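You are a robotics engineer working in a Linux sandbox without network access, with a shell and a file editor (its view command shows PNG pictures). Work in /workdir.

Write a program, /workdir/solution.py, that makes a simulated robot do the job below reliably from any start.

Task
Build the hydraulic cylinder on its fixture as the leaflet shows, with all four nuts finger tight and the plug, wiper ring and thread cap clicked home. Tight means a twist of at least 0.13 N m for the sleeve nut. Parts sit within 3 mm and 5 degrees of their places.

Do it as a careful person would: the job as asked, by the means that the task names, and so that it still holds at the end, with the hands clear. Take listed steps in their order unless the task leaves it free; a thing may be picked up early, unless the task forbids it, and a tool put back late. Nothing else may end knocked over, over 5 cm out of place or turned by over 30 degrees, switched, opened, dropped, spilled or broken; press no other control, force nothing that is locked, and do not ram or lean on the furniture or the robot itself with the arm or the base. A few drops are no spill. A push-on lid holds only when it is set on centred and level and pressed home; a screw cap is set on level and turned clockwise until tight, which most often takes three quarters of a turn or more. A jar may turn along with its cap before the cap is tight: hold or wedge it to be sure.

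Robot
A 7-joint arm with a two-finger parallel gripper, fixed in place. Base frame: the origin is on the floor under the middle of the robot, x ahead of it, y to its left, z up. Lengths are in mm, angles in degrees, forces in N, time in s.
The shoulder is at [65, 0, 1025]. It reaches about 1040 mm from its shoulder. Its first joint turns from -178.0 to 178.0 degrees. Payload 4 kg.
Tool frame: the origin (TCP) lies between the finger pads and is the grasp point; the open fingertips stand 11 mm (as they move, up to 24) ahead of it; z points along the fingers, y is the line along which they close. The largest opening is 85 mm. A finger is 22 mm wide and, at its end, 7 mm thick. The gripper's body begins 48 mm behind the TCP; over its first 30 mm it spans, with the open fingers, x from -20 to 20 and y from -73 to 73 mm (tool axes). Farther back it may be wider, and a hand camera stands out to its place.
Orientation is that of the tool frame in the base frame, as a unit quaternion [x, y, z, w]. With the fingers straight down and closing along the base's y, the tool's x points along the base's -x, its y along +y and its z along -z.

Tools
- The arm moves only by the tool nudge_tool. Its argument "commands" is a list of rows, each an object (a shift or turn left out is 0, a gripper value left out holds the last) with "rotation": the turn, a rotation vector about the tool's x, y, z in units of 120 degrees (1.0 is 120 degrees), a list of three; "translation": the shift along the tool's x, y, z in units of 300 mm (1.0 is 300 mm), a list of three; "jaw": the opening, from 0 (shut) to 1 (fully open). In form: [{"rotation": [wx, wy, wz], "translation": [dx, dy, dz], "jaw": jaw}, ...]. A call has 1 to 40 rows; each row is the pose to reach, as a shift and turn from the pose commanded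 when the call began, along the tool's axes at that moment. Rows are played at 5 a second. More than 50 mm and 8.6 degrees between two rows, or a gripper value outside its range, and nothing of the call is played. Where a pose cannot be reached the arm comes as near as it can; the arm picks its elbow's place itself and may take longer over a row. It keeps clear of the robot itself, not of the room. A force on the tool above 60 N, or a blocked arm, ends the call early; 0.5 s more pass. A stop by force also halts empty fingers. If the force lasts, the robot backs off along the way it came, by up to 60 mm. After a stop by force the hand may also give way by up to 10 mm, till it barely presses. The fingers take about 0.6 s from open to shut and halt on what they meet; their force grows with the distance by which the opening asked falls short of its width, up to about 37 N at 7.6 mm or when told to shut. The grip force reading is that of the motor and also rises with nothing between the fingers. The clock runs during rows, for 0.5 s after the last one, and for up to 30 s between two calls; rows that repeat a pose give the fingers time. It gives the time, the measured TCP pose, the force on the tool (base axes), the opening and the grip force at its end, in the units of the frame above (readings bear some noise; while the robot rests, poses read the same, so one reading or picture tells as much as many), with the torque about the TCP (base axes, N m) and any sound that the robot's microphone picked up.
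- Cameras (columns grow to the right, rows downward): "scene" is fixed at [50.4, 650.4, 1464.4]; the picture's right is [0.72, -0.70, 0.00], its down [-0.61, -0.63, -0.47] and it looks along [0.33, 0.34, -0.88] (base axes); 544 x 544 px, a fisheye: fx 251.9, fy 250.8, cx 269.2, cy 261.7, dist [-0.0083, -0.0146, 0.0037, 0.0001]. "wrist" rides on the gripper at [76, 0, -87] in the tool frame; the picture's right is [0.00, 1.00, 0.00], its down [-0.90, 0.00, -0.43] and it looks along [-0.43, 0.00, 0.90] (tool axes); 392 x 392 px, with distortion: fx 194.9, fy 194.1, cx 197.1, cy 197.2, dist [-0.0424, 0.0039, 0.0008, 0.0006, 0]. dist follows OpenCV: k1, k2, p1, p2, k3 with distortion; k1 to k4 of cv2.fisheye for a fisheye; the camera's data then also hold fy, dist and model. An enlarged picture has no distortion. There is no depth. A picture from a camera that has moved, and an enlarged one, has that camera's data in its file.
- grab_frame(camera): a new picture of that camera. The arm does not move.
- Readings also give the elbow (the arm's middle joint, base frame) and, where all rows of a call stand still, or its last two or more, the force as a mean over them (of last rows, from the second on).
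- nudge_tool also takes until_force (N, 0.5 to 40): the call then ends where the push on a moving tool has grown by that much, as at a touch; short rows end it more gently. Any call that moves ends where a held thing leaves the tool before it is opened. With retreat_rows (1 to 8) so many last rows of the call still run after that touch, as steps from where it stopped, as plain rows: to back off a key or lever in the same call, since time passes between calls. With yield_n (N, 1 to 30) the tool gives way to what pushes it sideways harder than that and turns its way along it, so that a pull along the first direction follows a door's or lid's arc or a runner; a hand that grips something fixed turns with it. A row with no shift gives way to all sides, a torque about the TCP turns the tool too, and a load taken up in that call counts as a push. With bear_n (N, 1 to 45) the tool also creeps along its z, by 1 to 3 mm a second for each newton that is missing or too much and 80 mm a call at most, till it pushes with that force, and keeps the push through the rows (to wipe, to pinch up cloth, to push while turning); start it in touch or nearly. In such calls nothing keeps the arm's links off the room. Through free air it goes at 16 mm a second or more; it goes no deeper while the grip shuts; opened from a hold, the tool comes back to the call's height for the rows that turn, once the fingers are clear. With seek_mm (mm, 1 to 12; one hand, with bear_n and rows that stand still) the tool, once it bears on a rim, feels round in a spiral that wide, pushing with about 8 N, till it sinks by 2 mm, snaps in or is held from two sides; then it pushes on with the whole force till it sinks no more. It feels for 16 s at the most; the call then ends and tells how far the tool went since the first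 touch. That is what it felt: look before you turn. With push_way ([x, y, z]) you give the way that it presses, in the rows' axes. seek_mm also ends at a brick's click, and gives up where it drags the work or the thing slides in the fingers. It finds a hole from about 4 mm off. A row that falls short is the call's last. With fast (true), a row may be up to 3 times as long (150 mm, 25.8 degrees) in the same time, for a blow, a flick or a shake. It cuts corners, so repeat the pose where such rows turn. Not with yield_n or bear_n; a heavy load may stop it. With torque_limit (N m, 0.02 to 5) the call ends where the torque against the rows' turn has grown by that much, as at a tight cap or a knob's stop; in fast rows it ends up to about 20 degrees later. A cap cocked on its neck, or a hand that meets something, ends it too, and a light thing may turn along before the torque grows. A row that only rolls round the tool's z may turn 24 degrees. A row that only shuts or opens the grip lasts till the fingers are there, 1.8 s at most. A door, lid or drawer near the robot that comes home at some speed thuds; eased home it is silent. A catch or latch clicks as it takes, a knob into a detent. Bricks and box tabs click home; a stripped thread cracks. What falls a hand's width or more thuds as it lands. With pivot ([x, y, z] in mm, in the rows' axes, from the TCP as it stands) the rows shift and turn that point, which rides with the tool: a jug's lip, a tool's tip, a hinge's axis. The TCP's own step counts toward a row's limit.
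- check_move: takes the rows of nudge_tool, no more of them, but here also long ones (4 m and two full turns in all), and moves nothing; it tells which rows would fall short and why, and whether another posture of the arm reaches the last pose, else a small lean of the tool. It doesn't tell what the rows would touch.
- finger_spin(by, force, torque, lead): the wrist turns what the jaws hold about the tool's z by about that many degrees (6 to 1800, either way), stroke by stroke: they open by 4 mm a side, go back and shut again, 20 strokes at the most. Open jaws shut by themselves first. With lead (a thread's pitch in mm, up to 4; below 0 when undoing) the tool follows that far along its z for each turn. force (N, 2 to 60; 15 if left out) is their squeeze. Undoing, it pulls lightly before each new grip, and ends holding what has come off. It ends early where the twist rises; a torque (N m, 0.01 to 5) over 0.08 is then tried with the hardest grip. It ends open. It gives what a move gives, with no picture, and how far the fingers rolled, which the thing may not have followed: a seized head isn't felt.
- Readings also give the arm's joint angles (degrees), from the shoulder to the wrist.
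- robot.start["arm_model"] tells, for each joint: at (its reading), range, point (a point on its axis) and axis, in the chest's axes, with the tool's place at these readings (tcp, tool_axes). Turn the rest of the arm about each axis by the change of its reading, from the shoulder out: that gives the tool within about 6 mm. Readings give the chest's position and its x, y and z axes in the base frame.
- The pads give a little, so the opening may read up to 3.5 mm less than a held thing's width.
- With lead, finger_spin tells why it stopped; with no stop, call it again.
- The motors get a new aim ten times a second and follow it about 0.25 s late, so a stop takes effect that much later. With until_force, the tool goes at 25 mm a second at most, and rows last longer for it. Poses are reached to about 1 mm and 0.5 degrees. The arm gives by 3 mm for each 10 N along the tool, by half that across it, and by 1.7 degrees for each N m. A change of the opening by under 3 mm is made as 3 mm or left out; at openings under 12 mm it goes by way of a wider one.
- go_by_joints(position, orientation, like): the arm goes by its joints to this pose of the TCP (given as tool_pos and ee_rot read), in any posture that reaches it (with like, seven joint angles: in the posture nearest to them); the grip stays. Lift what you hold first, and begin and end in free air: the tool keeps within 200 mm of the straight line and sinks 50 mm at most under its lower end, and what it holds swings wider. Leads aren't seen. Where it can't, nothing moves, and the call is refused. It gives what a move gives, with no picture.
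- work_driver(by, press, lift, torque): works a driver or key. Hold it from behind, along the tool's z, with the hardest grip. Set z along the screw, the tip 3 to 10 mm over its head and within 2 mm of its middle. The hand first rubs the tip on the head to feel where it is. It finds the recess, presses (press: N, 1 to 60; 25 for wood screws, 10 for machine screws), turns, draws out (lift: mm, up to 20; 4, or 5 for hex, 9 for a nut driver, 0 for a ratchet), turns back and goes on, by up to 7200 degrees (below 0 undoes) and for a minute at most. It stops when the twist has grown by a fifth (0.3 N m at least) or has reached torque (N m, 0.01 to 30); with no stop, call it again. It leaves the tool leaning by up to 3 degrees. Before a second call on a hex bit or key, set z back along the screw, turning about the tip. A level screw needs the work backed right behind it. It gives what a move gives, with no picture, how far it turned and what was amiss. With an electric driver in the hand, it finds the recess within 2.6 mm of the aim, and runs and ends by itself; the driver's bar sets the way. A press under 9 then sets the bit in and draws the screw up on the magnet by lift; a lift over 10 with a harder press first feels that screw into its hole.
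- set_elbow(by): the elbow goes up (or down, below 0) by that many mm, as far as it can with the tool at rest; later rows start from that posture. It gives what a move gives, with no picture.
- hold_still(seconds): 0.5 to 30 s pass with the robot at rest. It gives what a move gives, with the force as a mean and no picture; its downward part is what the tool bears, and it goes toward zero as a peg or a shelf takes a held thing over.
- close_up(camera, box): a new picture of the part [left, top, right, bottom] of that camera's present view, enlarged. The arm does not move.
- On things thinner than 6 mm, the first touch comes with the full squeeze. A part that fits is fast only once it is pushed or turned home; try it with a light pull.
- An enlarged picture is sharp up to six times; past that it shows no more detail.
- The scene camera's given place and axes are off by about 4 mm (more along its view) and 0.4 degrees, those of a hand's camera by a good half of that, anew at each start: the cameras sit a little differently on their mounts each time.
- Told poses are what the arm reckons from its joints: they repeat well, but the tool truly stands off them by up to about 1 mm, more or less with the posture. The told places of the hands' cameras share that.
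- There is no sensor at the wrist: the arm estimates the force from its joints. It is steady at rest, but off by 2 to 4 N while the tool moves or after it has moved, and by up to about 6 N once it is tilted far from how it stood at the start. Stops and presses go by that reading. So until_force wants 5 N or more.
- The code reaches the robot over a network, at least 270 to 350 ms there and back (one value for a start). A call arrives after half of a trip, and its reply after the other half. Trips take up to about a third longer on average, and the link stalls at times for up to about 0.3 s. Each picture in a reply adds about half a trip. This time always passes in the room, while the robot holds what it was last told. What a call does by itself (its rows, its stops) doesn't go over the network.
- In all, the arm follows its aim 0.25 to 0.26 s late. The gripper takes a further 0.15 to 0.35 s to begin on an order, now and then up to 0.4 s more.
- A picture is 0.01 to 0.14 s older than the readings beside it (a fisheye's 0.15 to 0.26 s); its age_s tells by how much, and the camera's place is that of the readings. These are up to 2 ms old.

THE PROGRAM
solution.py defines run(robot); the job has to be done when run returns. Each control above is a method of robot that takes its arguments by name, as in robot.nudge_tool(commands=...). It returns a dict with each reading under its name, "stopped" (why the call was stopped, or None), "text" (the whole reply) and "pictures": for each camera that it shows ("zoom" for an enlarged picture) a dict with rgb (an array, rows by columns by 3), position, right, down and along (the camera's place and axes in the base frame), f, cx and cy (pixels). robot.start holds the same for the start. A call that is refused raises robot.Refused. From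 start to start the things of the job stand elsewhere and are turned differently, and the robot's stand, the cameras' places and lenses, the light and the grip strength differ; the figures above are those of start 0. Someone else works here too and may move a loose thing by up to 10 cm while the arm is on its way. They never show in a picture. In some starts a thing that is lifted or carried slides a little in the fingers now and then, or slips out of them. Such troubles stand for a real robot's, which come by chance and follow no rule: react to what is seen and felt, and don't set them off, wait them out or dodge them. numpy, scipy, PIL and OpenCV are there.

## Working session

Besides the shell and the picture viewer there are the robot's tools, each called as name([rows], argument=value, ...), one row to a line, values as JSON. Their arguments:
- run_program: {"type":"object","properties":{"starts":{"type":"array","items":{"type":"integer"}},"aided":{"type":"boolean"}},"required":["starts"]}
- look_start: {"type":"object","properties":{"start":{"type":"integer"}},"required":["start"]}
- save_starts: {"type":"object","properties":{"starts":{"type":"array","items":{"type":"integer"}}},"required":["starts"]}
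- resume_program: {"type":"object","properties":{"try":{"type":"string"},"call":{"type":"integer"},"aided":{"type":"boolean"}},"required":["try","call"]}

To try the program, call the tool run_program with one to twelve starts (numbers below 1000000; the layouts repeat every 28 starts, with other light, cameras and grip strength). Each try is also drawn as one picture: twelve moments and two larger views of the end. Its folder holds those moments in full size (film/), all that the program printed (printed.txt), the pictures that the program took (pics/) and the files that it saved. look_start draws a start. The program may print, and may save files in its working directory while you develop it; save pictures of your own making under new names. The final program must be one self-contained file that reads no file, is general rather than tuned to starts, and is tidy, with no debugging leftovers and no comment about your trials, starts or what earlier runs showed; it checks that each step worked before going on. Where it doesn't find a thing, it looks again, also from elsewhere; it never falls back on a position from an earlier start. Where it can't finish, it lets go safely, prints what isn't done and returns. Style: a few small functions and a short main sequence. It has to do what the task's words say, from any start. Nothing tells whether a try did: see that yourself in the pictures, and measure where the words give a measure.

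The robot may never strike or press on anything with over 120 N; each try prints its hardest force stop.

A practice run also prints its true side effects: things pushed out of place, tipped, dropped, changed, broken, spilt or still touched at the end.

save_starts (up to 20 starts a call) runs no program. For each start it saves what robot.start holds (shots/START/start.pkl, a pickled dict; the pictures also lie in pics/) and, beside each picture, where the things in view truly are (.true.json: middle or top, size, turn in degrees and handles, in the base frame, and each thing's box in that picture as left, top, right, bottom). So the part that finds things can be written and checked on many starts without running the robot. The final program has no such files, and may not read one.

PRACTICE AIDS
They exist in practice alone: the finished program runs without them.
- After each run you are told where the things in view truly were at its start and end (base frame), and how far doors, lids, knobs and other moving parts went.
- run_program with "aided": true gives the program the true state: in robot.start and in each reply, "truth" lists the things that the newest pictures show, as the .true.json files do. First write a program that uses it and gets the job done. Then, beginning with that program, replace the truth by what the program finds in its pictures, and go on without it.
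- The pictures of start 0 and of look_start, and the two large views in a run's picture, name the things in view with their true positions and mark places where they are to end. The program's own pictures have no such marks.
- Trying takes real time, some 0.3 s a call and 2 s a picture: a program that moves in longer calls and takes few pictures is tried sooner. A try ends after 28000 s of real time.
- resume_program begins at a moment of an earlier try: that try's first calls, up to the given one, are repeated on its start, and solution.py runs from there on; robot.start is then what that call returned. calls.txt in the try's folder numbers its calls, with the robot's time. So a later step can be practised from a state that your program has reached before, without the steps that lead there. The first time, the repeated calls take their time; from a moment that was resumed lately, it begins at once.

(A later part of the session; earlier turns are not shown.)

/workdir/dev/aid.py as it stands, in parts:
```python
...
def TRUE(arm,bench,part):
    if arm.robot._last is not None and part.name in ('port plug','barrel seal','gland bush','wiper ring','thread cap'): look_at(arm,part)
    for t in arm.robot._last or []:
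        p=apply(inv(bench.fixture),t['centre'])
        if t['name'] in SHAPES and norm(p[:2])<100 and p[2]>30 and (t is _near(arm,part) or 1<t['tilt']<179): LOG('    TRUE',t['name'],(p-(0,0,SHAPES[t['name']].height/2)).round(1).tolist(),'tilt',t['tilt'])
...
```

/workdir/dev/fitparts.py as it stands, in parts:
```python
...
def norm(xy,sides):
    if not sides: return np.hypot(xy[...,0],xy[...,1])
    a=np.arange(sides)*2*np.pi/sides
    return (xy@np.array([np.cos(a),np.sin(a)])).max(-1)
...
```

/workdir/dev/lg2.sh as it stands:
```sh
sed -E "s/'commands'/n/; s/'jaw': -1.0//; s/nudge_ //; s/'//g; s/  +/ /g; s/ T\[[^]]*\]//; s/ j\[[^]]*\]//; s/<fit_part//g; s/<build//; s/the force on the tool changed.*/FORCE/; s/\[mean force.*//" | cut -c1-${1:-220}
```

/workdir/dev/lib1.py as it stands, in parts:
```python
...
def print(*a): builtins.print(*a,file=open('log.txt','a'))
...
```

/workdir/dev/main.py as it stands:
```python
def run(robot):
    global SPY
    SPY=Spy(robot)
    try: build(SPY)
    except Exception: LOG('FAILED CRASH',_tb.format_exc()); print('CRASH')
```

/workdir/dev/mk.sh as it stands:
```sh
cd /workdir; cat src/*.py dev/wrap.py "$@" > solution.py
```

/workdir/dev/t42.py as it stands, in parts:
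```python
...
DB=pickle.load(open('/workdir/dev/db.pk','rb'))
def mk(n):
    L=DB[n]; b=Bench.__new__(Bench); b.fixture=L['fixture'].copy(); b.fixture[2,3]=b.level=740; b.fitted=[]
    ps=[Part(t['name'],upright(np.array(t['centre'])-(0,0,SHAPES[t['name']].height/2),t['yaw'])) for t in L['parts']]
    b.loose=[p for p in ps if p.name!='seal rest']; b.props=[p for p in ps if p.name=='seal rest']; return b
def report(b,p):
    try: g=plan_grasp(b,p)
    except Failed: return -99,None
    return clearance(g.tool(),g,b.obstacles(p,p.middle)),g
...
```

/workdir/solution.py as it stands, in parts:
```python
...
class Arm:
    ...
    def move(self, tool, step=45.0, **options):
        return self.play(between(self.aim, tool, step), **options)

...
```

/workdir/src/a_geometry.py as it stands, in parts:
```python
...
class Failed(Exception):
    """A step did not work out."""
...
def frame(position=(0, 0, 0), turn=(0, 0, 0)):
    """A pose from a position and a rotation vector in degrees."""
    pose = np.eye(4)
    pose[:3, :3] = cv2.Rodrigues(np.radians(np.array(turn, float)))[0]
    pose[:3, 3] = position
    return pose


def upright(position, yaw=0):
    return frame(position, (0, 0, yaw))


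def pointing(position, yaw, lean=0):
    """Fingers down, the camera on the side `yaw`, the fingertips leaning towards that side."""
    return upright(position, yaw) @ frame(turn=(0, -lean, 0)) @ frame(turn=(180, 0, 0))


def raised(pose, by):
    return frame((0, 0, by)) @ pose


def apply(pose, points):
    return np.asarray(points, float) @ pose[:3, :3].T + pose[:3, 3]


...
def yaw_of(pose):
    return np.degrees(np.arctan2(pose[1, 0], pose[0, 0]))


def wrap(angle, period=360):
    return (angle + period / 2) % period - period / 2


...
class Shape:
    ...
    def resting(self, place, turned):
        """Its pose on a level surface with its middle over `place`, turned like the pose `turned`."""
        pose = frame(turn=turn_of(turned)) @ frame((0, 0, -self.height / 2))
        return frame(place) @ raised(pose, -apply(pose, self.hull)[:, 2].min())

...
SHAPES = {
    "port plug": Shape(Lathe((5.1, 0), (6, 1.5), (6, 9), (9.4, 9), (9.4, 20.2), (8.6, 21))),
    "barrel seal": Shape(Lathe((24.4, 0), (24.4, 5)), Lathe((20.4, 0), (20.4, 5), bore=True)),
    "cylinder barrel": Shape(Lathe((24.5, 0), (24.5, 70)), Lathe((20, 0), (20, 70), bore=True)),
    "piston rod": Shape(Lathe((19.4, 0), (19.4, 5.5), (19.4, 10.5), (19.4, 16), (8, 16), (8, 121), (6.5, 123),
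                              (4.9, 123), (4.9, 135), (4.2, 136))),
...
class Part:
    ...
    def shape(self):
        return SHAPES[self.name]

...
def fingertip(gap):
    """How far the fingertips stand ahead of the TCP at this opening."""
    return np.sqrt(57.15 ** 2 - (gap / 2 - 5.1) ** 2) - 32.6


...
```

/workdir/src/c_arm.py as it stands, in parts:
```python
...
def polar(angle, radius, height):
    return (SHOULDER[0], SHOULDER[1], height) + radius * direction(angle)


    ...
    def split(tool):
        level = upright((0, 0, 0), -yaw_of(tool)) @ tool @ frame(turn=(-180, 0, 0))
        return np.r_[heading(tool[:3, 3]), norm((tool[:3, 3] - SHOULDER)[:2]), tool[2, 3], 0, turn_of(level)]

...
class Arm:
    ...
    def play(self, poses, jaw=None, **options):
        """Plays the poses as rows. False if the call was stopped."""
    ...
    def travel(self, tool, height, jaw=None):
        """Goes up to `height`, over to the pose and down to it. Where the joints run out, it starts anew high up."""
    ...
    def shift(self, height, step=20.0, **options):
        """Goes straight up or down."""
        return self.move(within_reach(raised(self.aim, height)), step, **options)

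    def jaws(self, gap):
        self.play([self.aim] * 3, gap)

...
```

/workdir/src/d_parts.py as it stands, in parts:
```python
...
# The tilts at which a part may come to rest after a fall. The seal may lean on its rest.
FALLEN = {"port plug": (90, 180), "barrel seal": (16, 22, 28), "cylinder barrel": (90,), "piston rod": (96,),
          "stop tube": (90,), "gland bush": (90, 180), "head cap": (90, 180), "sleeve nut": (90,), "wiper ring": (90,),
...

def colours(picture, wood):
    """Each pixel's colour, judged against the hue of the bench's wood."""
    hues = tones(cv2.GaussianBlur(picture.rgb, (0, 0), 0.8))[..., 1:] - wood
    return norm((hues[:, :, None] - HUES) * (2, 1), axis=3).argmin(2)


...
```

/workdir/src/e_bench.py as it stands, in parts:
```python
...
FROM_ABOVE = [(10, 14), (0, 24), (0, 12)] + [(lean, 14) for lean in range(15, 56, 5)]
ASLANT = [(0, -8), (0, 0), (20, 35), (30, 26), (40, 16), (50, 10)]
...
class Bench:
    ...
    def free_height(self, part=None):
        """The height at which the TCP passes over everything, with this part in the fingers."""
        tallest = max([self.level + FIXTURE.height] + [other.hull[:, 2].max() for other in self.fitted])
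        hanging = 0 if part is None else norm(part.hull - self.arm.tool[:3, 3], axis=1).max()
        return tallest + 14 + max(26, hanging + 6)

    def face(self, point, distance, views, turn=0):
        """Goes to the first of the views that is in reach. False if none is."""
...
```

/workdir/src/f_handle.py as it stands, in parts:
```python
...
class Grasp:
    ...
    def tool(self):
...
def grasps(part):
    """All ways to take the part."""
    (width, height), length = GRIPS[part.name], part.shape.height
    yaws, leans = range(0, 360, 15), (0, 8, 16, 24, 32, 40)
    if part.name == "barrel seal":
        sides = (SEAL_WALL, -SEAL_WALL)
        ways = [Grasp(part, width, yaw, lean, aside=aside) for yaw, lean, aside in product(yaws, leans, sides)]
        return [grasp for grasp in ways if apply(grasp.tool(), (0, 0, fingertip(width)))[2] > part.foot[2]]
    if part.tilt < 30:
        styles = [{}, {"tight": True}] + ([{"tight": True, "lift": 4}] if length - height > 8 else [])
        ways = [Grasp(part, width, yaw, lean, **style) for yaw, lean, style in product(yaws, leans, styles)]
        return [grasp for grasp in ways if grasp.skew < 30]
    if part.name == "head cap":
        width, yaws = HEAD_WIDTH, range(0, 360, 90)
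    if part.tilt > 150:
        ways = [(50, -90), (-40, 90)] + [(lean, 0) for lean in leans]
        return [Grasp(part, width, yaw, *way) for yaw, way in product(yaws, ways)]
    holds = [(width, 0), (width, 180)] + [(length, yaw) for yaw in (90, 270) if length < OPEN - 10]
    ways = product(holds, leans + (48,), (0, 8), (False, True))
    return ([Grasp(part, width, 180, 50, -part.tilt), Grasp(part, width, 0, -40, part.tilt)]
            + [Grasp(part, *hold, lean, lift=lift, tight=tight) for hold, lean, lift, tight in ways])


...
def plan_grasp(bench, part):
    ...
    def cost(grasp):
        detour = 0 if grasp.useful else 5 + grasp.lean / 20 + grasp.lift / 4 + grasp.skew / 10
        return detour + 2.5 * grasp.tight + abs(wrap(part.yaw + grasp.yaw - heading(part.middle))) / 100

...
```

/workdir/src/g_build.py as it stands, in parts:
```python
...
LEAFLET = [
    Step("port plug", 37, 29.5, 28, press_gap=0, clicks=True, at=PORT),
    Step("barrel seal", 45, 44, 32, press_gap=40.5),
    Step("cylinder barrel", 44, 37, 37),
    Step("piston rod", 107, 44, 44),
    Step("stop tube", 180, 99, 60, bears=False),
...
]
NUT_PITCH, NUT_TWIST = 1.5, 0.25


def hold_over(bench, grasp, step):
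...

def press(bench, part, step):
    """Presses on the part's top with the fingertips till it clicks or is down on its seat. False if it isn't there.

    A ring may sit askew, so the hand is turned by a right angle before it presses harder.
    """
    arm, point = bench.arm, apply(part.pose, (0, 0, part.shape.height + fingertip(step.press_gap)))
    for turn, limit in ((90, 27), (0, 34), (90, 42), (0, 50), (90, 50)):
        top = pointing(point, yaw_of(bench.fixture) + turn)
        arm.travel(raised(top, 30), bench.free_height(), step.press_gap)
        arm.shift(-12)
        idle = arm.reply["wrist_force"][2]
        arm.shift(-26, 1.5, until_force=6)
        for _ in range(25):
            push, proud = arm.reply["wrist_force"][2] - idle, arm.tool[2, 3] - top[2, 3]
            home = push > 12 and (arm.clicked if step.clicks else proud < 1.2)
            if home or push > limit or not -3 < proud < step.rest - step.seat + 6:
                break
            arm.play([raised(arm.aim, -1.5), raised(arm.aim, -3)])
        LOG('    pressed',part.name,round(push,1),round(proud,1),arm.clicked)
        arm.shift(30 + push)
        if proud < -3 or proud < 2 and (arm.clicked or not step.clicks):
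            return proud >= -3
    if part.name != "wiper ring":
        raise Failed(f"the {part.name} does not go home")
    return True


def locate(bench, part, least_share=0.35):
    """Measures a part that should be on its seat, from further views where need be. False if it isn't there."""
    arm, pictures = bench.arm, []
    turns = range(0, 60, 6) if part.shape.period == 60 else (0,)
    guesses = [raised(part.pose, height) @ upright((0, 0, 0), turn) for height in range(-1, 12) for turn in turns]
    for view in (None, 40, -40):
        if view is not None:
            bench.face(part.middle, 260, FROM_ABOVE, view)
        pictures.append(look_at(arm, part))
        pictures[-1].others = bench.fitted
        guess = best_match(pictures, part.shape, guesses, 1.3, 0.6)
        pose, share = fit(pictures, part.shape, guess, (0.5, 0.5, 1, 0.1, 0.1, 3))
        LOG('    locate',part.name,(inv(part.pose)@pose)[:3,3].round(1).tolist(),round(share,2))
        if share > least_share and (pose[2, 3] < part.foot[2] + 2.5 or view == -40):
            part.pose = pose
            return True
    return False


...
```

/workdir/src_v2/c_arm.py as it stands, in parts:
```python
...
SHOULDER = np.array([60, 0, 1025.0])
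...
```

```bash
cd /workdir && python3 - <<'E'
p='src/g_build.py'; s=open(p).read()
old=s[s.index('def press(bench'):s.index('def locate(')]
new='''def push_down(arm, top, step, limit):
    """Presses till the part is home or the force passes `limit`, and goes up again.

    Returns how far above `top` the hand got, or inf if the fingertips spread and began to slide off.
    """
    arm.shift(-12)
    idle = arm.reply["wrist_force"][2]
    arm.shift(-26, 1.5, until_force=6)
    for _ in range(25):
        push, proud = arm.reply["wrist_force"][2] - idle, arm.tool[2, 3] - top[2, 3]
        home = push > 12 and (arm.clicked if step.clicks else proud < 1.2)
        spread = arm.gap > step.press_gap + 3
        if home or spread or push > limit or not -3 < proud < step.rest - step.seat + 6:
            break
        arm.play([raised(arm.aim, -1.5), raised(arm.aim, -3)])
    LOG('    pressed',step.name,round(push,1),round(proud,1),arm.clicked,'SPREAD' if spread else '')
    if spread:
        arm.shift(push / STIFFNESS)
        arm.jaws(2 * SHAPES[step.name].radius + 6)
    arm.shift(30 + push)
    return np.inf if spread else proud


def press(bench, part, step):
    """Presses on the part's top with the fingertips till it clicks or is down on its seat. False if it isn't there.

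    A ring may sit askew, so the hand is turned by a right angle before it presses harder.
    """
    arm, point = bench.arm, apply(part.pose, (0, 0, part.shape.height + fingertip(step.press_gap)))
    for turn, limit in ((90, 27), (0, 32), (90, 32), (0, 40), (90, 48), (0, 48)):
        top = pointing(point, yaw_of(bench.fixture) + turn)
        arm.travel(raised(top, 30), bench.free_height(), step.press_gap)
        proud = push_down(arm, top, step, limit)
        in_vain = part.name == "wiper ring" and limit > (30 if proud < 0.5 else 35)
        if proud < -3 or in_vain or proud < 2 and (arm.clicked or not step.clicks):
            return proud >= -3
    raise Failed(f"the {part.name} does not go home")


'''
s=s.replace(old,new).replace("NUT_PITCH, NUT_TWIST = 1.5, 0.25\n","NUT_PITCH, NUT_TWIST = 1.5, 0.25\nSTIFFNESS = 1.55    # N for each mm that the hand is asked into what it bears on\n")
open(p,'w').write(s)
p='src/d_parts.py'; s=open(p).read()
old=s[s.index('FALLEN = '):s.index('\n\n\ndef colours')]
new='''FALLEN = {"port plug": (65, 90, 180), "barrel seal": (16, 22, 28), "cylinder barrel": (90,), "piston rod": (96,),
          "stop tube": (90,), "gland bush": (90, 180), "head cap": (90, 180), "sleeve nut": (90,), "wiper ring": (90,),
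          "thread cap": (90, 180)}'''
open(p,'w').write(s.replace(old,new))
E
sed -n '/measured wiper/,/FLIPPED 180/p' runs/044_start20/log.txt | grep -E "^    |jaws|until_force" | sh dev/lg2.sh 190 | head -64
```

```text
 measured wiper ring [(0, 0.69), (90, 0.24)] true (0, [0.1, 0.6, -0.6]) at [396.0, -146.0, 5.0]
 plan wiper ring 0 turn -6 lean 0 0 w 25.7 0 False 0 r 544 11.9
 sight wiper ring [-0.2, -0.0, -0.0] 0.78
411 1442.3 take<turn_over {n: 8, until_force: 12, d: [-0.2, -0.0, 55.0], } p[600.5, 56.0, 765.1] yaw0.0 z[0.1 0. ] F[-1.4, -0.8, 0.0] g38.8/0.0 
412 1444.3 jaws<take<turn_over {n: 3, d: [0.0, 0.0, 0.0], jaw: 0.0} p[600.3, 56.0, 765.0] yaw0.0 z[0. 0.] F[-1.3, -0.7, 0.2] g25.2/47.7 
416 1454.6 move<shift<put_down<turn_over {n: 19, until_force: 6, d: [-0.0, -0.0, 28.0], } p[593.6, 142.3, 765.2] yaw14.7 z[0.1 0. ] F[-0.5, 0.8, 0.7] g25.2/47.8 stopped in row 17: FORCE
 put [0.3, -0.1, 0.2] 180
417 1456.5 jaws<let_go<put_down<turn_over {n: 3, d: [-0.0, -0.0, 0.0], jaw: 34.7} p[593.7, 142.4, 765.2] yaw14.7 z[0.1 0. ] F[-0.4, 0.9, 0.5] g35.2/0.0 
 plan wiper ring 180 turn -60 lean 50 -90 w 25.7 0 False 0 r 553 11.4
 sight wiper ring [0.2, 0.5, -0.0] 0.7
421 1468.5 take<turn_over {n: 11, until_force: 12, d: [-0.1, -0.1, 85.4], } p[583.8, 152.4, 762.9] yaw-42.8 z[ 32.1 -29.9] F[-1.9, -0.2, -0.8] g39.2/0.1 
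422 1470.3 jaws<take<turn_over {n: 3, d: [0.0, 0.0, 0.0], jaw: 0.0} p[583.8, 152.6, 763.3] yaw-42.6 z[ 32.2 -29.9] F[-1.6, 0.0, 0.2] g25.2/47.6 
427 1486.3 move<shift<put_down<turn_over {n: 19, until_force: 6, d: [18.0, 0.0, 21.4], } p[578.7, 145.9, 767.2] yaw-72.1 z[-11.4 35.2] F[0.4, -1.1, 0.5] g25.2/47.3 stopped in row 17: FORCE
 put [0.2, 0.2, 0.9] 90
428 1488.0 jaws<let_go<put_down<turn_over {n: 3, d: [-0.0, -0.0, 0.0], jaw: 34.7} p[578.8, 146.0, 767.2] yaw-72.2 z[-11.4 35.2] F[0.6, -0.9, 0.1] g35.2/0.1 
 plan wiper ring 90 turn 90 lean -40 90 w 25.7 0 False 0 r 538 11.1
 SHORT
 sight wiper ring [2.7, -0.3, 0.0] 0.74
437 1511.2 take<turn_over {n: 10, until_force: 12, d: [-1.0, 2.2, 72.6], } p[570.1, 181.6, 766.1] yaw108.0 z[ 11.2 -35. ] F[-2.3, 1.4, 1.2] g39.2/0.1 
438 1513.1 jaws<take<turn_over {n: 3, d: [-0.0, 0.0, 0.0], jaw: 0.0} p[570.1, 181.9, 766.1] yaw108.0 z[ 11.2 -35. ] F[-2.3, 1.4, 1.3] g26.0/48.7 
442 1525.4 move<shift<put_down<turn_over {n: 19, until_force: 6, d: [-21.5, 0.0, 18.0], } p[597.2, 129.4, 764.2] yaw104.9 z[-11.5 42.3] F[0.8, -1.7, 0.6] g26.0/47.7 stopped in row 17: FORCE
 put [-0.4, 0.0, 0.5] 0
443 1527.6 jaws<let_go<put_down<turn_over {n: 3, d: [0.0, 0.0, 0.0], jaw: 34.7} p[597.2, 129.5, 764.2] yaw104.9 z[-11.5 42.3] F[0.8, -1.4, 0.0] g34.8/0.2 
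 FLIPPED None
 measured wiper ring [(0, 0.77), (90, 0.25)] true None at [329.0, -91.0, 5.0]
 plan wiper ring 0 turn 2 lean 0 0 w 25.7 0 False 0 r 552 12.0
 sight wiper ring [0.1, 0.2, -0.0] 0.7
455 1549.0 take<turn_over {n: 8, until_force: 12, d: [0.1, -0.1, 55.0], } p[593.9, 142.8, 765.0] yaw16.8 z[0.1 0.2] F[-0.6, -1.1, -0.5] g39.2/0.1 
456 1550.9 jaws<take<turn_over {n: 3, d: [-0.0, 0.0, 0.0], jaw: 0.0} p[593.8, 142.8, 765.2] yaw16.8 z[0.1 0.2] F[-0.7, -1.0, -0.1] g26.0/48.1 
460 1561.0 move<shift<put_down<turn_over {n: 19, until_force: 6, d: [-0.0, -0.0, 28.0], } p[594.6, 142.2, 765.3] yaw15.1 z[ 0.1 -0.5] F[-2.8, -1.3, 1.4] g26.0/48.1 stopped in row 17: FORCE
 put [0.2, -0.6, 0.1] 179
461 1562.8 jaws<let_go<put_down<turn_over {n: 3, d: [0.0, 0.0, 0.0], jaw: 34.7} p[594.6, 142.3, 765.3] yaw15.1 z[ 0.1 -0.5] F[-2.8, -1.2, 1.0] g34.8/0.1 
 plan wiper ring 180 turn -60 lean 50 -90 w 25.7 0 False 0 r 553 11.4
 sight wiper ring [0.2, -0.1, -0.0] 0.72
465 1575.1 take<turn_over {n: 11, until_force: 12, d: [0.2, 0.3, 85.9], } p[584.2, 152.1, 763.7] yaw-43.5 z[ 31.9 -29.9] F[-0.3, -1.4, -1.2] g38.8/0.0 
466 1577.2 jaws<take<turn_over {n: 3, d: [-0.0, 0.0, -0.0], jaw: 0.0} p[584.2, 152.3, 763.8] yaw-43.5 z[ 32. -29.8] F[-0.2, -1.3, -1.1] g25.6/48.0 
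471 1593.5 move<shift<put_down<turn_over {n: 19, until_force: 6, d: [18.0, 0.0, 21.4], } p[579.3, 145.1, 767.5] yaw-72.3 z[-11.1 35.2] F[-0.3, -1.8, -0.2] g25.6/48.5 stopped in row 16: FORCE
 put [0.8, -0.2, 1.1] 90
472 1595.3 jaws<let_go<put_down<turn_over {n: 3, d: [0.0, -0.0, 0.0], jaw: 34.7} p[579.3, 145.1, 767.5] yaw-72.3 z[-11.1 35.2] F[-0.4, -1.7, -0.4] g34.4/0.1 
 plan wiper ring 90 turn 91 lean -40 90 w 25.7 0 False 0 r 538 11.1
 SHORT
 sight wiper ring [1.6, -0.6, 0.0] 0.67
480 1616.2 take<turn_over {n: 10, until_force: 12, d: [-1.9, 0.4, 72.9], } p[568.0, 181.4, 767.0] yaw107.7 z[ 11.5 -34.8] F[-2.4, 1.2, 0.1] g38.4/0.0 
481 1618.1 jaws<take<turn_over {n: 3, d: [0.0, 0.0, 0.0], jaw: 0.0} p[568.0, 181.5, 767.1] yaw107.7 z[ 11.5 -34.8] F[-2.4, 1.1, 0.1] g25.6/47.8 
485 1630.7 move<shift<put_down<turn_over {n: 19, until_force: 6, d: [-21.6, 0.0, 17.9], } p[598.4, 128.1, 764.0] yaw105.1 z[-11.6 42.7] F[0.4, -1.4, 1.1] g25.2/48.0 stopped in row 17: FORCE
 put [0.6, -0.1, 0.3] 0
486 1632.5 jaws<let_go<put_down<turn_over {n: 3, d: [0.0, 0.0, 0.0], jaw: 34.7} p[598.4, 128.1, 764.0] yaw105.1 z[-11.6 42.7] F[0.4, -1.5, 0.7] g35.2/0.0 
 FLIPPED 0
 measured wiper ring [(0, 0.74), (90, 0.27)] true (0, [-0.9, 0.1, -0.6]) at [330.0, -90.0, 5.0]
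 plan wiper ring 0 turn 0 lean 0 0 w 25.7 0 False 0 r 553 12.0
 sight wiper ring [0.2, 0.1, -0.0] 0.68
498 1653.8 take<turn_over {n: 8, until_force: 12, d: [0.0, -0.1, 55.1], } p[594.1, 142.0, 765.2] yaw15.1 z[0.1 0. ] F[-2.2, -2.5, -0.5] g38.8/0.1 
499 1655.7 jaws<take<turn_over {n: 3, d: [0.0, 0.0, 0.0], jaw: 0.0} p[594.2, 142.1, 765.6] yaw15.1 z[0.1 0. ] F[-2.2, -2.5, -0.3] g25.2/47.1 
503 1665.9 move<shift<put_down<turn_over {n: 19, until_force: 6, d: [-0.0, -0.0, 28.0], } p[594.1, 142.5, 765.4] yaw15.1 z[0.1 0. ] F[-1.4, -0.4, -1.5] g25.2/47.6 stopped in row 18: FORCE
 put [0.3, -0.0, -0.2] 180
504 1667.8 jaws<let_go<put_down<turn_over {n: 3, d: [0.0, -0.0, 0.0], jaw: 34.7} p[594.1, 142.5, 765.4] yaw15.1 z[0.1 0. ] F[-1.4, -0.4, -1.5] g35.2/0.1 
 plan wiper ring 180 turn 60 lean 50 -90 w 25.7 0 False 0 r 553 11.4
 sight wiper ring [1.1, 0.2, 0.0] 0.76
508 1679.7 take<turn_over {n: 11, until_force: 12, d: [0.3, 1.2, 85.9], } p[591.6, 129.4, 764.1] yaw74.6 z[11.5 42.3] F[-0.2, -0.4, -1.4] g39.2/0.1 
509 1681.6 jaws<take<turn_over {n: 3, d: [0.0, -0.0, 0.0], jaw: 0.0} p[591.5, 129.2, 764.1] yaw74.9 z[11.5 42.4] F[-0.2, -0.7, 1.7] g25.2/47.5 
514 1696.8 move<shift<put_down<turn_over {n: 19, until_force: 6, d: [18.0, -0.0, 21.5], } p[566.9, 182.9, 766.6] yaw107.6 z[ 11.1 -35. ] F[-3.3, 1.6, 0.2] g25.2/47.5 stopped in row 17: FORCE
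 put [0.2, 0.4, 0.2] 90
515 1698.7 jaws<let_go<put_down<turn_over {n: 3, d: [-0.0, 0.0, 0.0], jaw: 34.7} p[567.1, 182.8, 766.6] yaw107.6 z[ 11.1 -35. ] F[-2.8, 1.4, -0.4] g35.2/0.0 
 plan wiper ring 90 turn 90 lean 50 -90 w 25.7 0 False 0 r 538 11.1
```

```bash
cd /workdir && cat > dev/t50.py <<'E'
import sys; sys.argv=sys.argv[:1]+['no']
exec(open('/workdir/dev/t42.py').read())
for n in sorted(DB):
    b=mk(n); r=[norm((p.middle-SHOULDER)[:2]) for p in b.loose]; y=[apply(inv(b.fixture),p.middle)[1] for p in b.loose]
    print(n,apply(inv(b.fixture),SHOULDER)[:2].round(),'r',round(min(r)),round(max(r)),'y',round(min(y)),round(max(y)),end=' | ')
E
python3 dev/t50.py; echo; python3 - <<'E'
import glob,re
# where moved parts and slipped parts ended up
for f in sorted(glob.glob('/workdir/runs/0[2-4]*/log.txt')):
    L=[l for l in open(f) if l.startswith('    ')]
    for i,l in enumerate(L):
        if 'LOST' in l and ('not where' in l or 'did not close' in l):
            a=[x for x in L[:i] if 'measured' in x][-1:]; b=[x for x in L[i:] if 'measured' in x][:1]
            if a and b and ' at ' in a[0]: print(a[0].split()[2],a[0].split(' at ')[1].strip().replace('.0',''),'->',b[0].split(' at ')[1].strip().replace('.0',''),end=' | ')
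E
```

```text
0 [   3. -618.] r 429 821 y -191 140 | 1 [   3. -617.] r 437 793 y -185 149 | 2 [ 152. -517.] r 396 696 y -128 159 | 3 [  53. -567.] r 448 800 y -166 183 | 4 [  54. -568.] r 450 791 y -137 177 | 5 [  54. -567.] r 404 845 y -178 215 | 6 [  49. -519.] r 366 708 y -163 174 | 7 [  53. -617.] r 442 795 y -186 152 | 8 [ 260. -500.] r 376 759 y -151 176 | 9 [ 101. -518.] r 358 724 y -168 146 | 10 [ 204. -516.] r 352 795 y -189 164 | 11 [   3. -567.] r 397 741 y -172 143 | 12 [ 104. -517.] r 408 716 y -150 132 | 13 [  53. -568.] r 398 836 y -181 198 | 14 [ 105. -618.] r 496 871 y -165 153 | 15 [ 150. -618.] r 435 800 y -183 181 | 16 [ 102. -567.] r 423 742 y -188 149 | 17 [ 102. -517.] r 348 707 y -170 159 | 18 [   2. -518.] r 364 812 y -158 229 | 19 [ 104. -517.] r 363 698 y -183 137 | 20 [  51. -568.] r 459 715 y -147 113 | 21 [ 410. -450.] r 309 827 y -185 157 | 22 [   3. -617.] r 429 829 y -199 131 | 23 [ 152. -568.] r 455 799 y -153 143 | 24 [ 311. -449.] r 340 777 y -179 204 | 25 [ 360. -400.] r 307 778 y -153 220 | 26 [ 153. -517.] r 330 781 y -188 168 | 27 [ 212. -550.] r 437 774 y -116 172 | 
tube [361, 3, 15] -> [276, 33, 15] | tube [-246, -93, 11] -> [-253, -157, 11] | plug [158, 2, 11] -> [216, 19, 11] | cap [273, 175, 14] -> [255, 126, 14] | barrel [-294, -120, 35] -> [-345, -165, 35] | barrel [-253, -171, 35] -> [-245, -119, 35] | seal [-221, -56, 3] -> [-221, -56, 3] | seal [-221, -56, 3] -> [-224, -57, 3] | seal [-156, -67, 3] -> [-156, -67, 3] | seal [-156, -67, 3] -> [-155, -66, 3] | seal [-155, -66, 3] -> [-156, -67, 3] | seal [-155, -67, 3] -> [-156, -66, 15] | seal [-156, -66, 15] -> [-156, -67, 3] | seal [-156, -67, 3] -> [-156, -67, 3] | seal [-156, -67, 3] -> [-155, -68, 3] | seal [300, 0, 3] -> [395, -21, 3] | seal [-37, -136, 14] -> [-38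, -135, 14] | seal [-67, -122, 14] -> [-77, -127, 11] | seal [-77, -127, 11] -> [-72, -135, 11] | seal [-72, -135, 11] -> [-154, -91, 3] | barrel [-150, 0, 35] -> [-164, 90, 35] | cap [246, 35, 14] -> [224, 91, 14] | tube [-161, 29, 11] -> [-91, 99, 11] | nut [104, 69, 9] -> [103, 75, 9] | nut [242, 34, 9] -> [241, 31, 9] | nut [241, 31, 9] -> [231, 17, 9] | bush [-87, 129, 9] -> [-130, 90, 9] | nut [210, -89, 9] -> [140, -126, 9] | plug [249, -68, 11] -> [199, -151, 10] | 
```

```bash
cd /workdir && cat > dev/t51.py <<'E'
import sys; sys.argv=sys.argv[:1]+['no']
exec(open('/workdir/dev/t42.py').read())
b=mk(25); b.props=[]; b.fitted=[Part(s.name,b.fixture@upright((*s.at,s.seat))) for s in LEAFLET[:7]]
class A:
    def travel(*a): pass
b.arm=A
for r in (200,220,240,260,280,300,320):
    spot=polar(0,r,740); out=[b.face(spot,330,FROM_ABOVE),b.face(spot,340,ASLANT)]
    for name,tilt,yaw in (('sleeve nut',0,10),('wiper ring',0,0),('sleeve nut',90,0),('sleeve nut',90,45),('sleeve nut',90,90),('head cap',0,10)):
        p=Part(name,SHAPES[name].resting(spot,upright((0,0,0),yaw)@frame(turn=(0,tilt,0)))); b.loose=[p]
        room,g=report(b,p); out.append(g and (round(wrap(p.yaw+g.yaw)),g.lean))
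    print(r,out)
E
python3 dev/t51.py
sed -i 's/yaws, leans = range(0, 360, 15), (0, 8, 16, 24, 32, 40)/yaws, leans = range(0, 360, 15), (0, 8, 16, 24, 32, 40, -12, -24)/; s#else 5 + grasp.lean / 20#else 5 + abs(grasp.lean) / 20#' src/f_handle.py; python3 dev/t51.py
```

```text
200 [True, True, None, None, (0, -40), (45, -40), None, None]
220 [True, True, None, None, (0, -40), (45, -40), None, None]
240 [True, True, None, None, (0, -40), (45, -40), (90, -40), None]
260 [True, True, None, None, (0, -40), (45, -40), (90, -40), None]
280 [True, True, (100, 24), (90, 32), (0, -40), (45, -40), (90, -40), (-110, 16)]
300 [True, True, (100, 16), (120, 8), (0, -40), (45, -40), (90, -40), (-110, 8)]
320 [True, True, (-20, 0), (0, 0), (0, 0), (45, -40), (90, -40), (-5, 0)]
200 [True, True, (-20, -24), (0, -24), (0, -40), (45, -40), (0, -24), (-5, -24)]
220 [True, True, (-20, -24), (0, -24), (0, -40), (45, -40), (0, -24), (-5, -24)]
240 [True, True, (-20, -24), (0, -24), (0, -40), (45, -40), (90, -40), (-5, -24)]
260 [True, True, (-20, -12), (0, -12), (0, -40), (45, -40), (90, -40), (-5, -12)]
280 [True, True, (-20, -12), (0, -12), (0, -40), (45, -40), (90, -40), (-5, -12)]
300 [True, True, (-20, -12), (0, -12), (0, -40), (45, -40), (90, -40), (-5, -12)]
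320 [True, True, (-20, 0), (0, 0), (0, 0), (45, -40), (90, -40), (-5, 0)]
```

```bash
cd /workdir && cat > dev/t52.py <<'E'
import glob,re,numpy as np,sys
n=0
for f in sorted(glob.glob('/workdir/runs/0[2-9]*/log.txt')):
    if int(f.split('/')[3][:3])<int(sys.argv[1]): continue
    L=open(f).read().split('\n'); fx=None
    for i,l in enumerate(L):
        if l.startswith('    FIX'): v=[float(x) for x in re.findall(r'-?[\d.]+',l)[:4]]; fx=np.array(v[:2]); a=np.radians(v[3]); R=np.array([[np.cos(a),np.sin(a)],[-np.sin(a),np.cos(a)]])
        if 'LOST' in l and 'slipped' in l and fx is not None:
            c=[x for x in L[:i] if ' p[' in x][-1]; p=np.array(eval(re.search(r' p(\[[^]]*\])',c)[1]))
            g=[x for x in L[:i] if 'jaws<take' in x][-1]; p0=np.array(eval(re.search(r' p(\[[^]]*\])',g)[1]))
            b=[x for x in L[i:] if x.startswith('    measured')][:1]
            print(f[14:-8],l.split()[3],c.split()[3].split('<')[0],f"{float(c.split()[1])-float(g.split()[1]):.1f}s",(R@(p0[:2]-fx)).round(),(R@(p[:2]-fx)).round(),round(p[2]-p0[2]),'->',b and (b[0].split('true ')[-1].split(',')[0],b[0].split(' at ')[-1][:24].replace('.0','')))
E
python3 dev/t52.py 20
```

```text
023_start29 nut take 2.4s [ 240. -117.] [ 239. -117.] 61 -> []
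024_start34 the take 2.7s [-361.  -88.] [-361.  -87.] 61 -> []
024_start43 the take 2.4s [340. -88.] [341. -88.] 51 -> []
024_start44 the take 2.2s [-143. -189.] [-144. -189.] 38 -> []
026_start49 the travel 10.5s [-10. 138.] [372.  54.] 160 -> ('(0', '[149, 70, 11]')
026_start49 the take 3.0s [200.  60.] [200.  60.] 60 -> []
027_start54 the take 2.6s [-142. -184.] [-141. -185.] 60 -> ('(0', '[-135, -171, 11]')
027_start56 the move 8.7s [-254. -157.] [-120. -150.] 11 -> ('(0', '[-119, -149, 11]')
028_start57 barrel take 2.8s [-268.  -11.] [-268.  -10.] 61 -> ('(0', '[-267, -14, 35]')
028_start57 bush take 2.6s [-115.  100.] [-114.   99.] 58 -> ('(0', '[-115, 101, 9]')
028_start59 rod take 2.8s [-256. -167.] [-256. -167.] 61 -> ('(96', '[-274, -73, 14]')
028_start59 bush travel 5.3s [-220.  116.] [-261.   -8.] 200 -> ('(0', '[-262, 25, 8]')
028_start59 nut take 2.8s [321.  34.] [321.  35.] 60 -> ('(90', '[305, 56, 9]')
028_start59 nut take 2.5s [275. 106.] [274. 105.] 55 -> ('(0', '[275, 107, 10]')
029_start59 plug take 2.7s [-200.   29.] [-199.   30.] 61 -> ('(90', '[-215, 22, 9]')
029_start59 plug take 2.6s [-223.  -30.] [-223.  -30.] 60 -> ('(180', '[-128, 13, 10]')
031_start69 the travel 4.6s [ 59. 166.] [ 25. 151.] 170 -> ('(0', '[92, 173, 9]')
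031_start71 the take 2.6s [-198.  -44.] [-198.  -45.] 51 -> ('(96', '[-197, -44, 14]')
031_start71 the take 2.7s [-202.  -46.] [-200.  -45.] 58 -> ('(96', '[-218, -54, 14]')
031_start75 the take 2.8s [191.  51.] [191.  50.] 60 -> ('(96', '[179, 40, 14]')
033_start78 the take 2.6s [231. -80.] [231. -80.] 60 -> ('(0', '[232, -80, 14]')
043_start10 tube take 2.4s [  27. -158.] [  27. -158.] 59 -> ('(0', '[28, -157, 11]')
043_start18 ring travel 5.4s [-251.  -29.] [-252.  -30.] 208 -> ('(180', '[-262, -27, 5]')
043_start2 nut take 2.4s [ 301. -108.] [ 300. -108.] 51 -> ('(0', '[303, -108, 10]')
043_start2 nut take 2.5s [ 303. -108.] [ 304. -108.] 61 -> ('(0', '[304, -109, 10]')
043_start27 tube take 2.8s [-90.  97.] [-90.  96.] 58 -> ('(0', '[-91, 96, 11]')
043_start27 nut travel 6.3s [362. 118.] [70. 51.] 202 -> ('(0', '[44, 108, 10]')
044_start10 plug take 2.7s [165.  71.] [165.  70.] 60 -> ('(65', '[90, 88, 10]')
044_start13 cap travel 12.4s [199. -71.] [-239.   -0.] 26 -> ('(0', '[-238, 2, 14]')
044_start13 nut take 2.8s [ 149. -181.] [ 149. -181.] 60 -> ('(90', '[122, -187, 9]')
```

```bash
cd /workdir && cat > dev/e25.py <<'E'
LEAFLET[3:]=[]
_push_down=push_down; COUNT=[0]
def push_down(arm,top,step,limit):
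    if step.name=='barrel seal' and COUNT[0]<1:
        COUNT[0]+=1; arm.move(arm.aim@frame((0,1.8,0)),jaw=43.4); limit=45
    r=_push_down(arm,top,step,limit)
    TRUE(arm,SPY.bench,Part(step.name,SPY.bench.fixture@upright((*step.at,step.seat))))
    return r
E
sh dev/mk.sh dev/aid.py dev/e25.py dev/main.py; python3 -m py_compile solution.py
```

```text
(no output)
```

resume_program(try="044_start10", call=47, aided=true)

```text
start 10: the program ran to its end; ended at 450 s after 177 calls; force stops 0; side effects: none; picture: runs/045_start10/film.png
truly, at the start (base frame, mm): barrel seal middle [136.0, 588.0, 754.0], turned -59.0 degrees; cylinder barrel middle [-17.0, 569.0, 775.0], turned 156.0 degrees; piston rod middle [254.0, 771.0, 808.0], turned -31.0 degrees; stop tube middle [190.0, 379.0, 751.0], turned 131.0 degrees; gland bush middle [120.0, 753.0, 749.0], turned 30.0 degrees; head cap middle [381.0, 231.0, 754.0], turned -129.0 degrees; sleeve nut middle [201.0, 322.0, 750.0], turned 42.0 degrees; sleeve nut middle [151.0, 484.0, 750.0], turned -127.0 degrees; sleeve nut middle [510.0, 363.0, 750.0], turned 119.0 degrees; sleeve nut middle [522.0, 207.0, 750.0], turned 102.0 degrees; wiper ring middle [423.0, 345.0, 745.0], turned -91.0 degrees; port plug middle [449.0, 442.0, 750.0], turned -64.0 degrees; thread cap middle [259.0, 366.0, 749.0], turned -175.0 degrees; seal rest middle [136.0, 588.0, 746.0], turned -59.0 degrees
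truly, at the end (base frame, mm): barrel seal middle [283.0, 509.0, 775.0], turned -91.0 degrees; cylinder barrel middle [283.0, 509.0, 812.0], turned 108.0 degrees; piston rod middle [254.0, 771.0, 808.0], turned -31.0 degrees; stop tube middle [190.0, 379.0, 751.0], turned 131.0 degrees; gland bush middle [120.0, 753.0, 749.0], turned 30.0 degrees; head cap middle [381.0, 231.0, 754.0], turned -129.0 degrees; sleeve nut middle [201.0, 322.0, 750.0], turned 42.0 degrees; sleeve nut middle [151.0, 484.0, 750.0], turned -127.0 degrees; sleeve nut middle [510.0, 363.0, 750.0], turned 119.0 degrees; sleeve nut middle [522.0, 207.0, 750.0], turned 102.0 degrees; wiper ring middle [423.0, 345.0, 745.0], turned -91.0 degrees; port plug middle [341.0, 451.0, 779.0], turned 148.0 degrees; thread cap middle [259.0, 366.0, 749.0], turned -175.0 degrees; seal rest middle [136.0, 588.0, 746.0], turned -59.0 degrees; cylinder leaflet middle [535.0, 653.0, 873.0], turned -48.0 degrees
the cylinder barrel is not where it was; trying again
The cylinder is built.
```

```bash
cd /workdir && grep "^    " runs/045*/log.txt | cut -c1-170; sed -n '/lowered barrel seal/,/measured cyl/p' runs/045*/log.txt | grep -v close_up | sh dev/lg2.sh 170
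```

```text
    FIX [282.29, 508.85, 739.28] -44.84 [2.11, -0.2, -0.24] [0.01, 0.21, -0.08]
    measured port plug [(0, 0.21), (65, 0.58), (90, 0.19), (180, 0.23)] true (65, [-0.1, -0.2, -0.5]) at [86.0, 87.0, 9.0]
    plan port plug 65 turn -24 lean 0 0 w 21.0 0 False 0 r 616 6.8
    sight port plug [0.0, -0.3, -0.0] 0.66
    put [0.4, 0.5, 0.0] 65
    measured port plug [(0, 0.26), (65, 0.36), (90, 0.69), (180, 0.27)] true (90, [-0.7, -0.8, -1.3]) at [179.0, 58.0, 9.0]
    plan port plug 90 turn 60 lean 50 -90 w 18.8 0 False 0 r 576 11.4
    sight port plug [-0.1, 1.0, 0.0] 0.77
    put [-0.1, -0.0, -0.1] 0
    measured port plug [(0, 0.84), (65, 0.38), (90, 0.3), (180, 0.25)] true (0, [-0.5, -0.0, -0.2]) at [182.0, 60.0, 11.0]
    plan port plug 0 turn -2 lean 0 0 w 18.8 0 False 0 r 578 12.0
    sight port plug [0.1, 0.0, -0.0] 0.64
    refit port plug [0.1, -0.07, 0.01] 0.78
    HELD port plug [0.1, 0.6, -1.1] tilt 0 0 slid 0.5 0.74
    lowered port plug [82.3, -0.1, 29.4]
    pressed port plug 18.7 -0.2 True 
    TRUE port plug [82.4, 0.4, 29.2] tilt 0
    TRUE port plug [82.4, 0.4, 29.2] tilt 0
    measured barrel seal [(0, 0.33), (0, 0.78), (16, 0.54), (22, 0.53), (28, 0.49)] true (0, [-0.2, -1.0, -0.2]) at [-159.0, -48.0, 14.0]
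    plan barrel seal 0 turn -6 lean 0 0 w 7.6 0 False 0 r 592 3.9
    sight barrel seal [0.0, 0.3, 0.0] 0.77
    refit barrel seal [-0.19, -0.15, 0.01] 0.75
    HELD barrel seal [-1.0, 0.6, -0.0] tilt 0 0 slid 0.1 0.8
    lowered barrel seal [0.2, -0.5, 43.9]
    pressed barrel seal 7.7 6.8 False SPREAD
    TRUE barrel seal [0.4, 0.6, 40.2] tilt 0
    pressed barrel seal 32.3 3.9 False 
    TRUE barrel seal [-0.3, 1.3, 37.2] tilt 0
    pressed barrel seal 14.2 0.3 False 
    TRUE barrel seal [0.4, 0.6, 33.2] tilt 0
    TRUE barrel seal [0.4, 0.6, 33.2] tilt 0
    measured cylinder barrel [(0, 0.81), (90, 0.27)] true (0, [0.1, -0.8, -0.7]) at [-254.0, -169.0, 35.0]
    plan cylinder barrel 0 turn -6 lean 0 0 w 48.6 0 False 0 r 573 11.9
    sight cylinder barrel [-4.0, -1.1, 0.0] 0.04
    LOST the cylinder barrel is not where it was
    measured cylinder barrel [(0, 0.79), (90, 0.32)] true (0, [-0.7, -0.6, -0.7]) at [-190.0, -165.0, 35.0]
    plan cylinder barrel 0 turn 1 lean 0 0 w 48.6 0 False 0 r 527 12.0
    sight cylinder barrel [-0.2, 0.0, -0.0] 0.75
    refit cylinder barrel [0.05, 0.15, -0.05] 0.8
    HELD cylinder barrel [-0.7, -0.1, -0.2] tilt 0 0 slid 0.3 0.65
    lowered cylinder barrel [0.1, 0.1, 37.2]
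    locate cylinder barrel [-0.1, -0.4, -1.1] 0.72
    TRUE cylinder barrel [0.4, 0.6, 37.7] tilt 0
 lowered barrel seal [0.2, -0.5, 43.9]
113 341.9 jaws<let_go<set_on {n: 3, d: [0.0, 0.0, 0.0], jaw: 12.6} p[296.5, 493.7, 807.9] yaw45.2 z[-0.2 -0.2] F[-0.5, 1.9, 2.3] g12.2/0.1 
114 344.0 let_go<set_on {n: 6, d: [-0.0, 0.0, -60.0], } p[296.1, 493.5, 867.8] yaw45.2 z[-0.2 -0.2] F[-0.7, 0.9, 0.0] g12.2/0.0 
115 346.4 travel<press {n: 8, d: [0.8, -20.8, 39.0], jaw: 40.5} p[282.3, 508.9, 829.3] yaw45.2 z[-0. 0.1] F[0.6, 1.3, 0.5] g40.3/0.0 
116 348.0 move<push_down<press {n: 1, d: [0.0, 1.8, 0.0], jaw: 43.4} p[283.2, 507.8, 828.4] yaw45.2 z[-0. 0.1] F[0.1, 1.5, -0.2] g43.2/0.1 
117 349.0 move<shift<push_down<push_down<press {n: 1, d: [-0.0, 0.0, 12.0], } p[283.8, 507.4, 816.9] yaw45.2 z[-0. 0.1] F[0.0, 0.2, 1.0] g43.2/0.0 
118 351.7 move<shift<push_down<push_down<press {n: 18, until_force: 6, d: [-0.0, 0.0, 26.0], } p[283.8, 508.6, 806.8] yaw45.2 z[-0. 0.1] F[0.5, 0.5, 2.4] g43.2/0.2 stoppe
119 353.0 push_down<push_down<press {n: 2, d: [-0.0, 0.0, 3.0], } p[283.7, 508.5, 806.8] yaw45.1 z[0.1 0.4] F[1.2, 1.5, 6.2] g43.2/0.3 
120 354.2 push_down<push_down<press {n: 2, d: [-0.0, 0.0, 3.0], } p[283.8, 508.5, 805.6] yaw45.1 z[0.1 0.4] F[0.8, 0.9, 8.7] g43.6/0.5 
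 pressed barrel seal 7.7 6.8 False SPREAD
121 355.3 move<shift<push_down<push_down<press {n: 1, d: [0.0, -0.0, -5.0], } p[283.0, 507.3, 805.6] yaw45.2 z[0.1 0.1] F[0.7, 1.7, 1.8] g43.2/0.1 
122 356.9 jaws<push_down<push_down<press {n: 3, d: [0.0, 0.0, 0.0], jaw: 54.8} p[283.0, 507.2, 805.6] yaw45.2 z[-0. 0.1] F[0.4, 1.1, 1.1] g55.1/0.0 
123 358.1 move<shift<push_down<push_down<press {n: 2, d: [0.1, -0.0, -37.7], } p[282.9, 507.2, 844.4] yaw45.2 z[0.1 0.1] F[0.6, 0.6, -0.1] g55.1/0.0 
 TRUE barrel seal [0.4, 0.6, 40.2] tilt 0
125 363.2 travel<press {n: 19, d: [0.6, -1.6, 14.8], jaw: 40.5} p[283.0, 509.3, 829.2] yaw-45.0 z[-0.1 0. ] F[0.0, 1.0, 0.4] g40.3/0.1 
126 364.3 move<shift<push_down<push_down<press {n: 1, d: [0.0, -0.0, 12.0], } p[283.2, 508.8, 817.1] yaw-45.0 z[-0.1 0. ] F[0.3, 2.0, 0.9] g40.3/0.0 
127 367.3 move<shift<push_down<push_down<press {n: 18, until_force: 6, d: [0.0, -0.0, 26.0], } p[282.9, 508.8, 806.0] yaw-44.9 z[-0.1 0. ] F[0.6, 0.5, 3.7] g40.3/0.1 stop
128 368.6 push_down<push_down<press {n: 2, d: [0.0, -0.0, 3.0], } p[283.0, 508.9, 805.8] yaw-45.0 z[-0.1 0. ] F[0.1, -0.6, 7.9] g40.3/0.5 
129 369.8 push_down<push_down<press {n: 2, d: [0.0, -0.0, 3.0], } p[283.4, 509.7, 804.4] yaw-45.0 z[-0. 0.3] F[0.9, -0.4, 11.6] g40.7/0.9 
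130 371.0 push_down<push_down<press {n: 2, d: [0.0, 0.0, 3.0], } p[283.4, 509.9, 803.2] yaw-45.0 z[-0.1 0.1] F[0.7, -1.4, 13.3] g40.7/1.9 
131 372.3 push_down<push_down<press {n: 2, d: [0.0, 0.0, 3.0], } p[283.6, 510.0, 803.1] yaw-45.0 z[-0.2 0.1] F[0.0, -2.9, 18.3] g41.0/3.7 
132 373.5 push_down<push_down<press {n: 2, d: [0.0, -0.0, 3.0], } p[283.7, 510.1, 803.0] yaw-45.0 z[-0.4 -0.1] F[-0.6, -4.1, 23.4] g41.8/3.9 
133 374.7 push_down<push_down<press {n: 2, d: [0.0, -0.0, 3.0], } p[283.8, 510.2, 802.9] yaw-44.9 z[-0.4 -0.1] F[-1.5, -4.1, 28.3] g41.8/5.0 
134 376.0 push_down<push_down<press {n: 2, d: [0.0, -0.0, 3.0], } p[283.9, 510.2, 802.7] yaw-44.9 z[-0.7 -0.1] F[-2.0, -5.3, 33.2] g42.1/7.4 
 pressed barrel seal 32.3 3.9 False 
135 377.5 move<shift<push_down<push_down<press {n: 4, d: [-0.4, 0.6, -62.3], } p[282.2, 508.8, 831.9] yaw-44.9 z[-0.1 0. ] F[-0.1, 2.0, 0.0] g40.3/0.1 stopped in row 4: t
 TRUE barrel seal [-0.3, 1.3, 37.2] tilt 0
137 380.0 set_el travel<press {by: 300} p[282.2, 508.9, 832.1] yaw-44.9 z[-0.1 0. ] F[0.1, 1.1, 0.8] g40.3/0.0 [out of reach, approached as far as the arm can: row 1]
138 384.8 travel<press {n: 19, d: [0.0, -0.1, 3.2], jaw: 40.5} p[281.9, 508.6, 828.9] yaw45.0 z[0. 0.] F[-0.3, 1.4, 1.1] g40.3/0.0 
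139 385.9 move<shift<push_down<push_down<press {n: 1, d: [0.0, -0.0, 12.0], } p[281.8, 509.1, 816.7] yaw45.0 z[0. 0.] F[-0.9, 0.9, 0.8] g40.3/0.1 
140 389.3 move<shift<push_down<push_down<press {n: 18, until_force: 6, d: [0.0, 0.0, 26.0], } p[282.0, 508.8, 803.1] yaw45.0 z[-0.1 -0. ] F[-0.2, -0.1, 1.6] g40.3/0.2 sto
141 390.5 push_down<push_down<press {n: 2, d: [0.0, 0.0, 3.0], } p[282.0, 509.0, 803.1] yaw45.0 z[0. 0.] F[-0.9, -1.3, 6.1] g40.3/0.1 
142 391.8 push_down<push_down<press {n: 2, d: [0.0, -0.0, 3.0], } p[281.9, 509.1, 802.9] yaw45.0 z[0.1 0. ] F[-1.5, -2.7, 10.6] g40.7/1.0 
143 393.0 push_down<push_down<press {n: 2, d: [-0.0, -0.0, 3.0], } p[281.9, 509.3, 800.5] yaw45.0 z[ 0. -0.1] F[-1.4, -2.7, 11.7] g40.7/1.9 
144 394.2 push_down<push_down<press {n: 2, d: [-0.0, -0.0, 3.0], } p[281.9, 509.2, 799.1] yaw45.0 z[0. 0.] F[-1.4, -3.2, 15.0] g41.0/2.8 
 pressed barrel seal 14.2 0.3 False 
145 395.6 move<shift<push_down<push_down<press {n: 3, d: [0.0, 0.0, -44.2], } p[281.9, 509.2, 836.0] yaw45.0 z[0. 0.] F[0.6, 1.3, -0.7] g40.3/0.1 
 TRUE barrel seal [0.4, 0.6, 33.2] tilt 0
 TRUE barrel seal [0.4, 0.6, 33.2] tilt 0
148 400.1 travel<face<inspect<find<fetch {n: 12, d: [-200.9, -212.4, -169.3], jaw: 85.0} p[-10.8, 516.1, 1004.7] yaw98.0 z[-1.3 9.9] F[-0.1, 1.2, -1.0] g85.3/0.1 
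151 403.4 set_el travel<face<measure<find<fetch<set_on {by: 300} p[-10.5, 516.2, 1004.5] yaw97.9 z[-1.3 9.8] F[-0.5, 1.2, -0.2] g85.3/0.1 [out of reach, approached as far
152 405.4 travel<face<measure<find<fetch {n: 4, d: [118.3, 0.3, 31.7], jaw: 85.0} p[-26.9, 636.9, 993.7] yaw98.0 z[0. 0.] F[1.2, 1.0, 0.4] g85.3/0.0 
 measured cylinder barrel [(0, 0.81), (90, 0.27)] true (0, [0.1, -0.8, -0.7]) at [-254.0, -169.0, 35.0]
```

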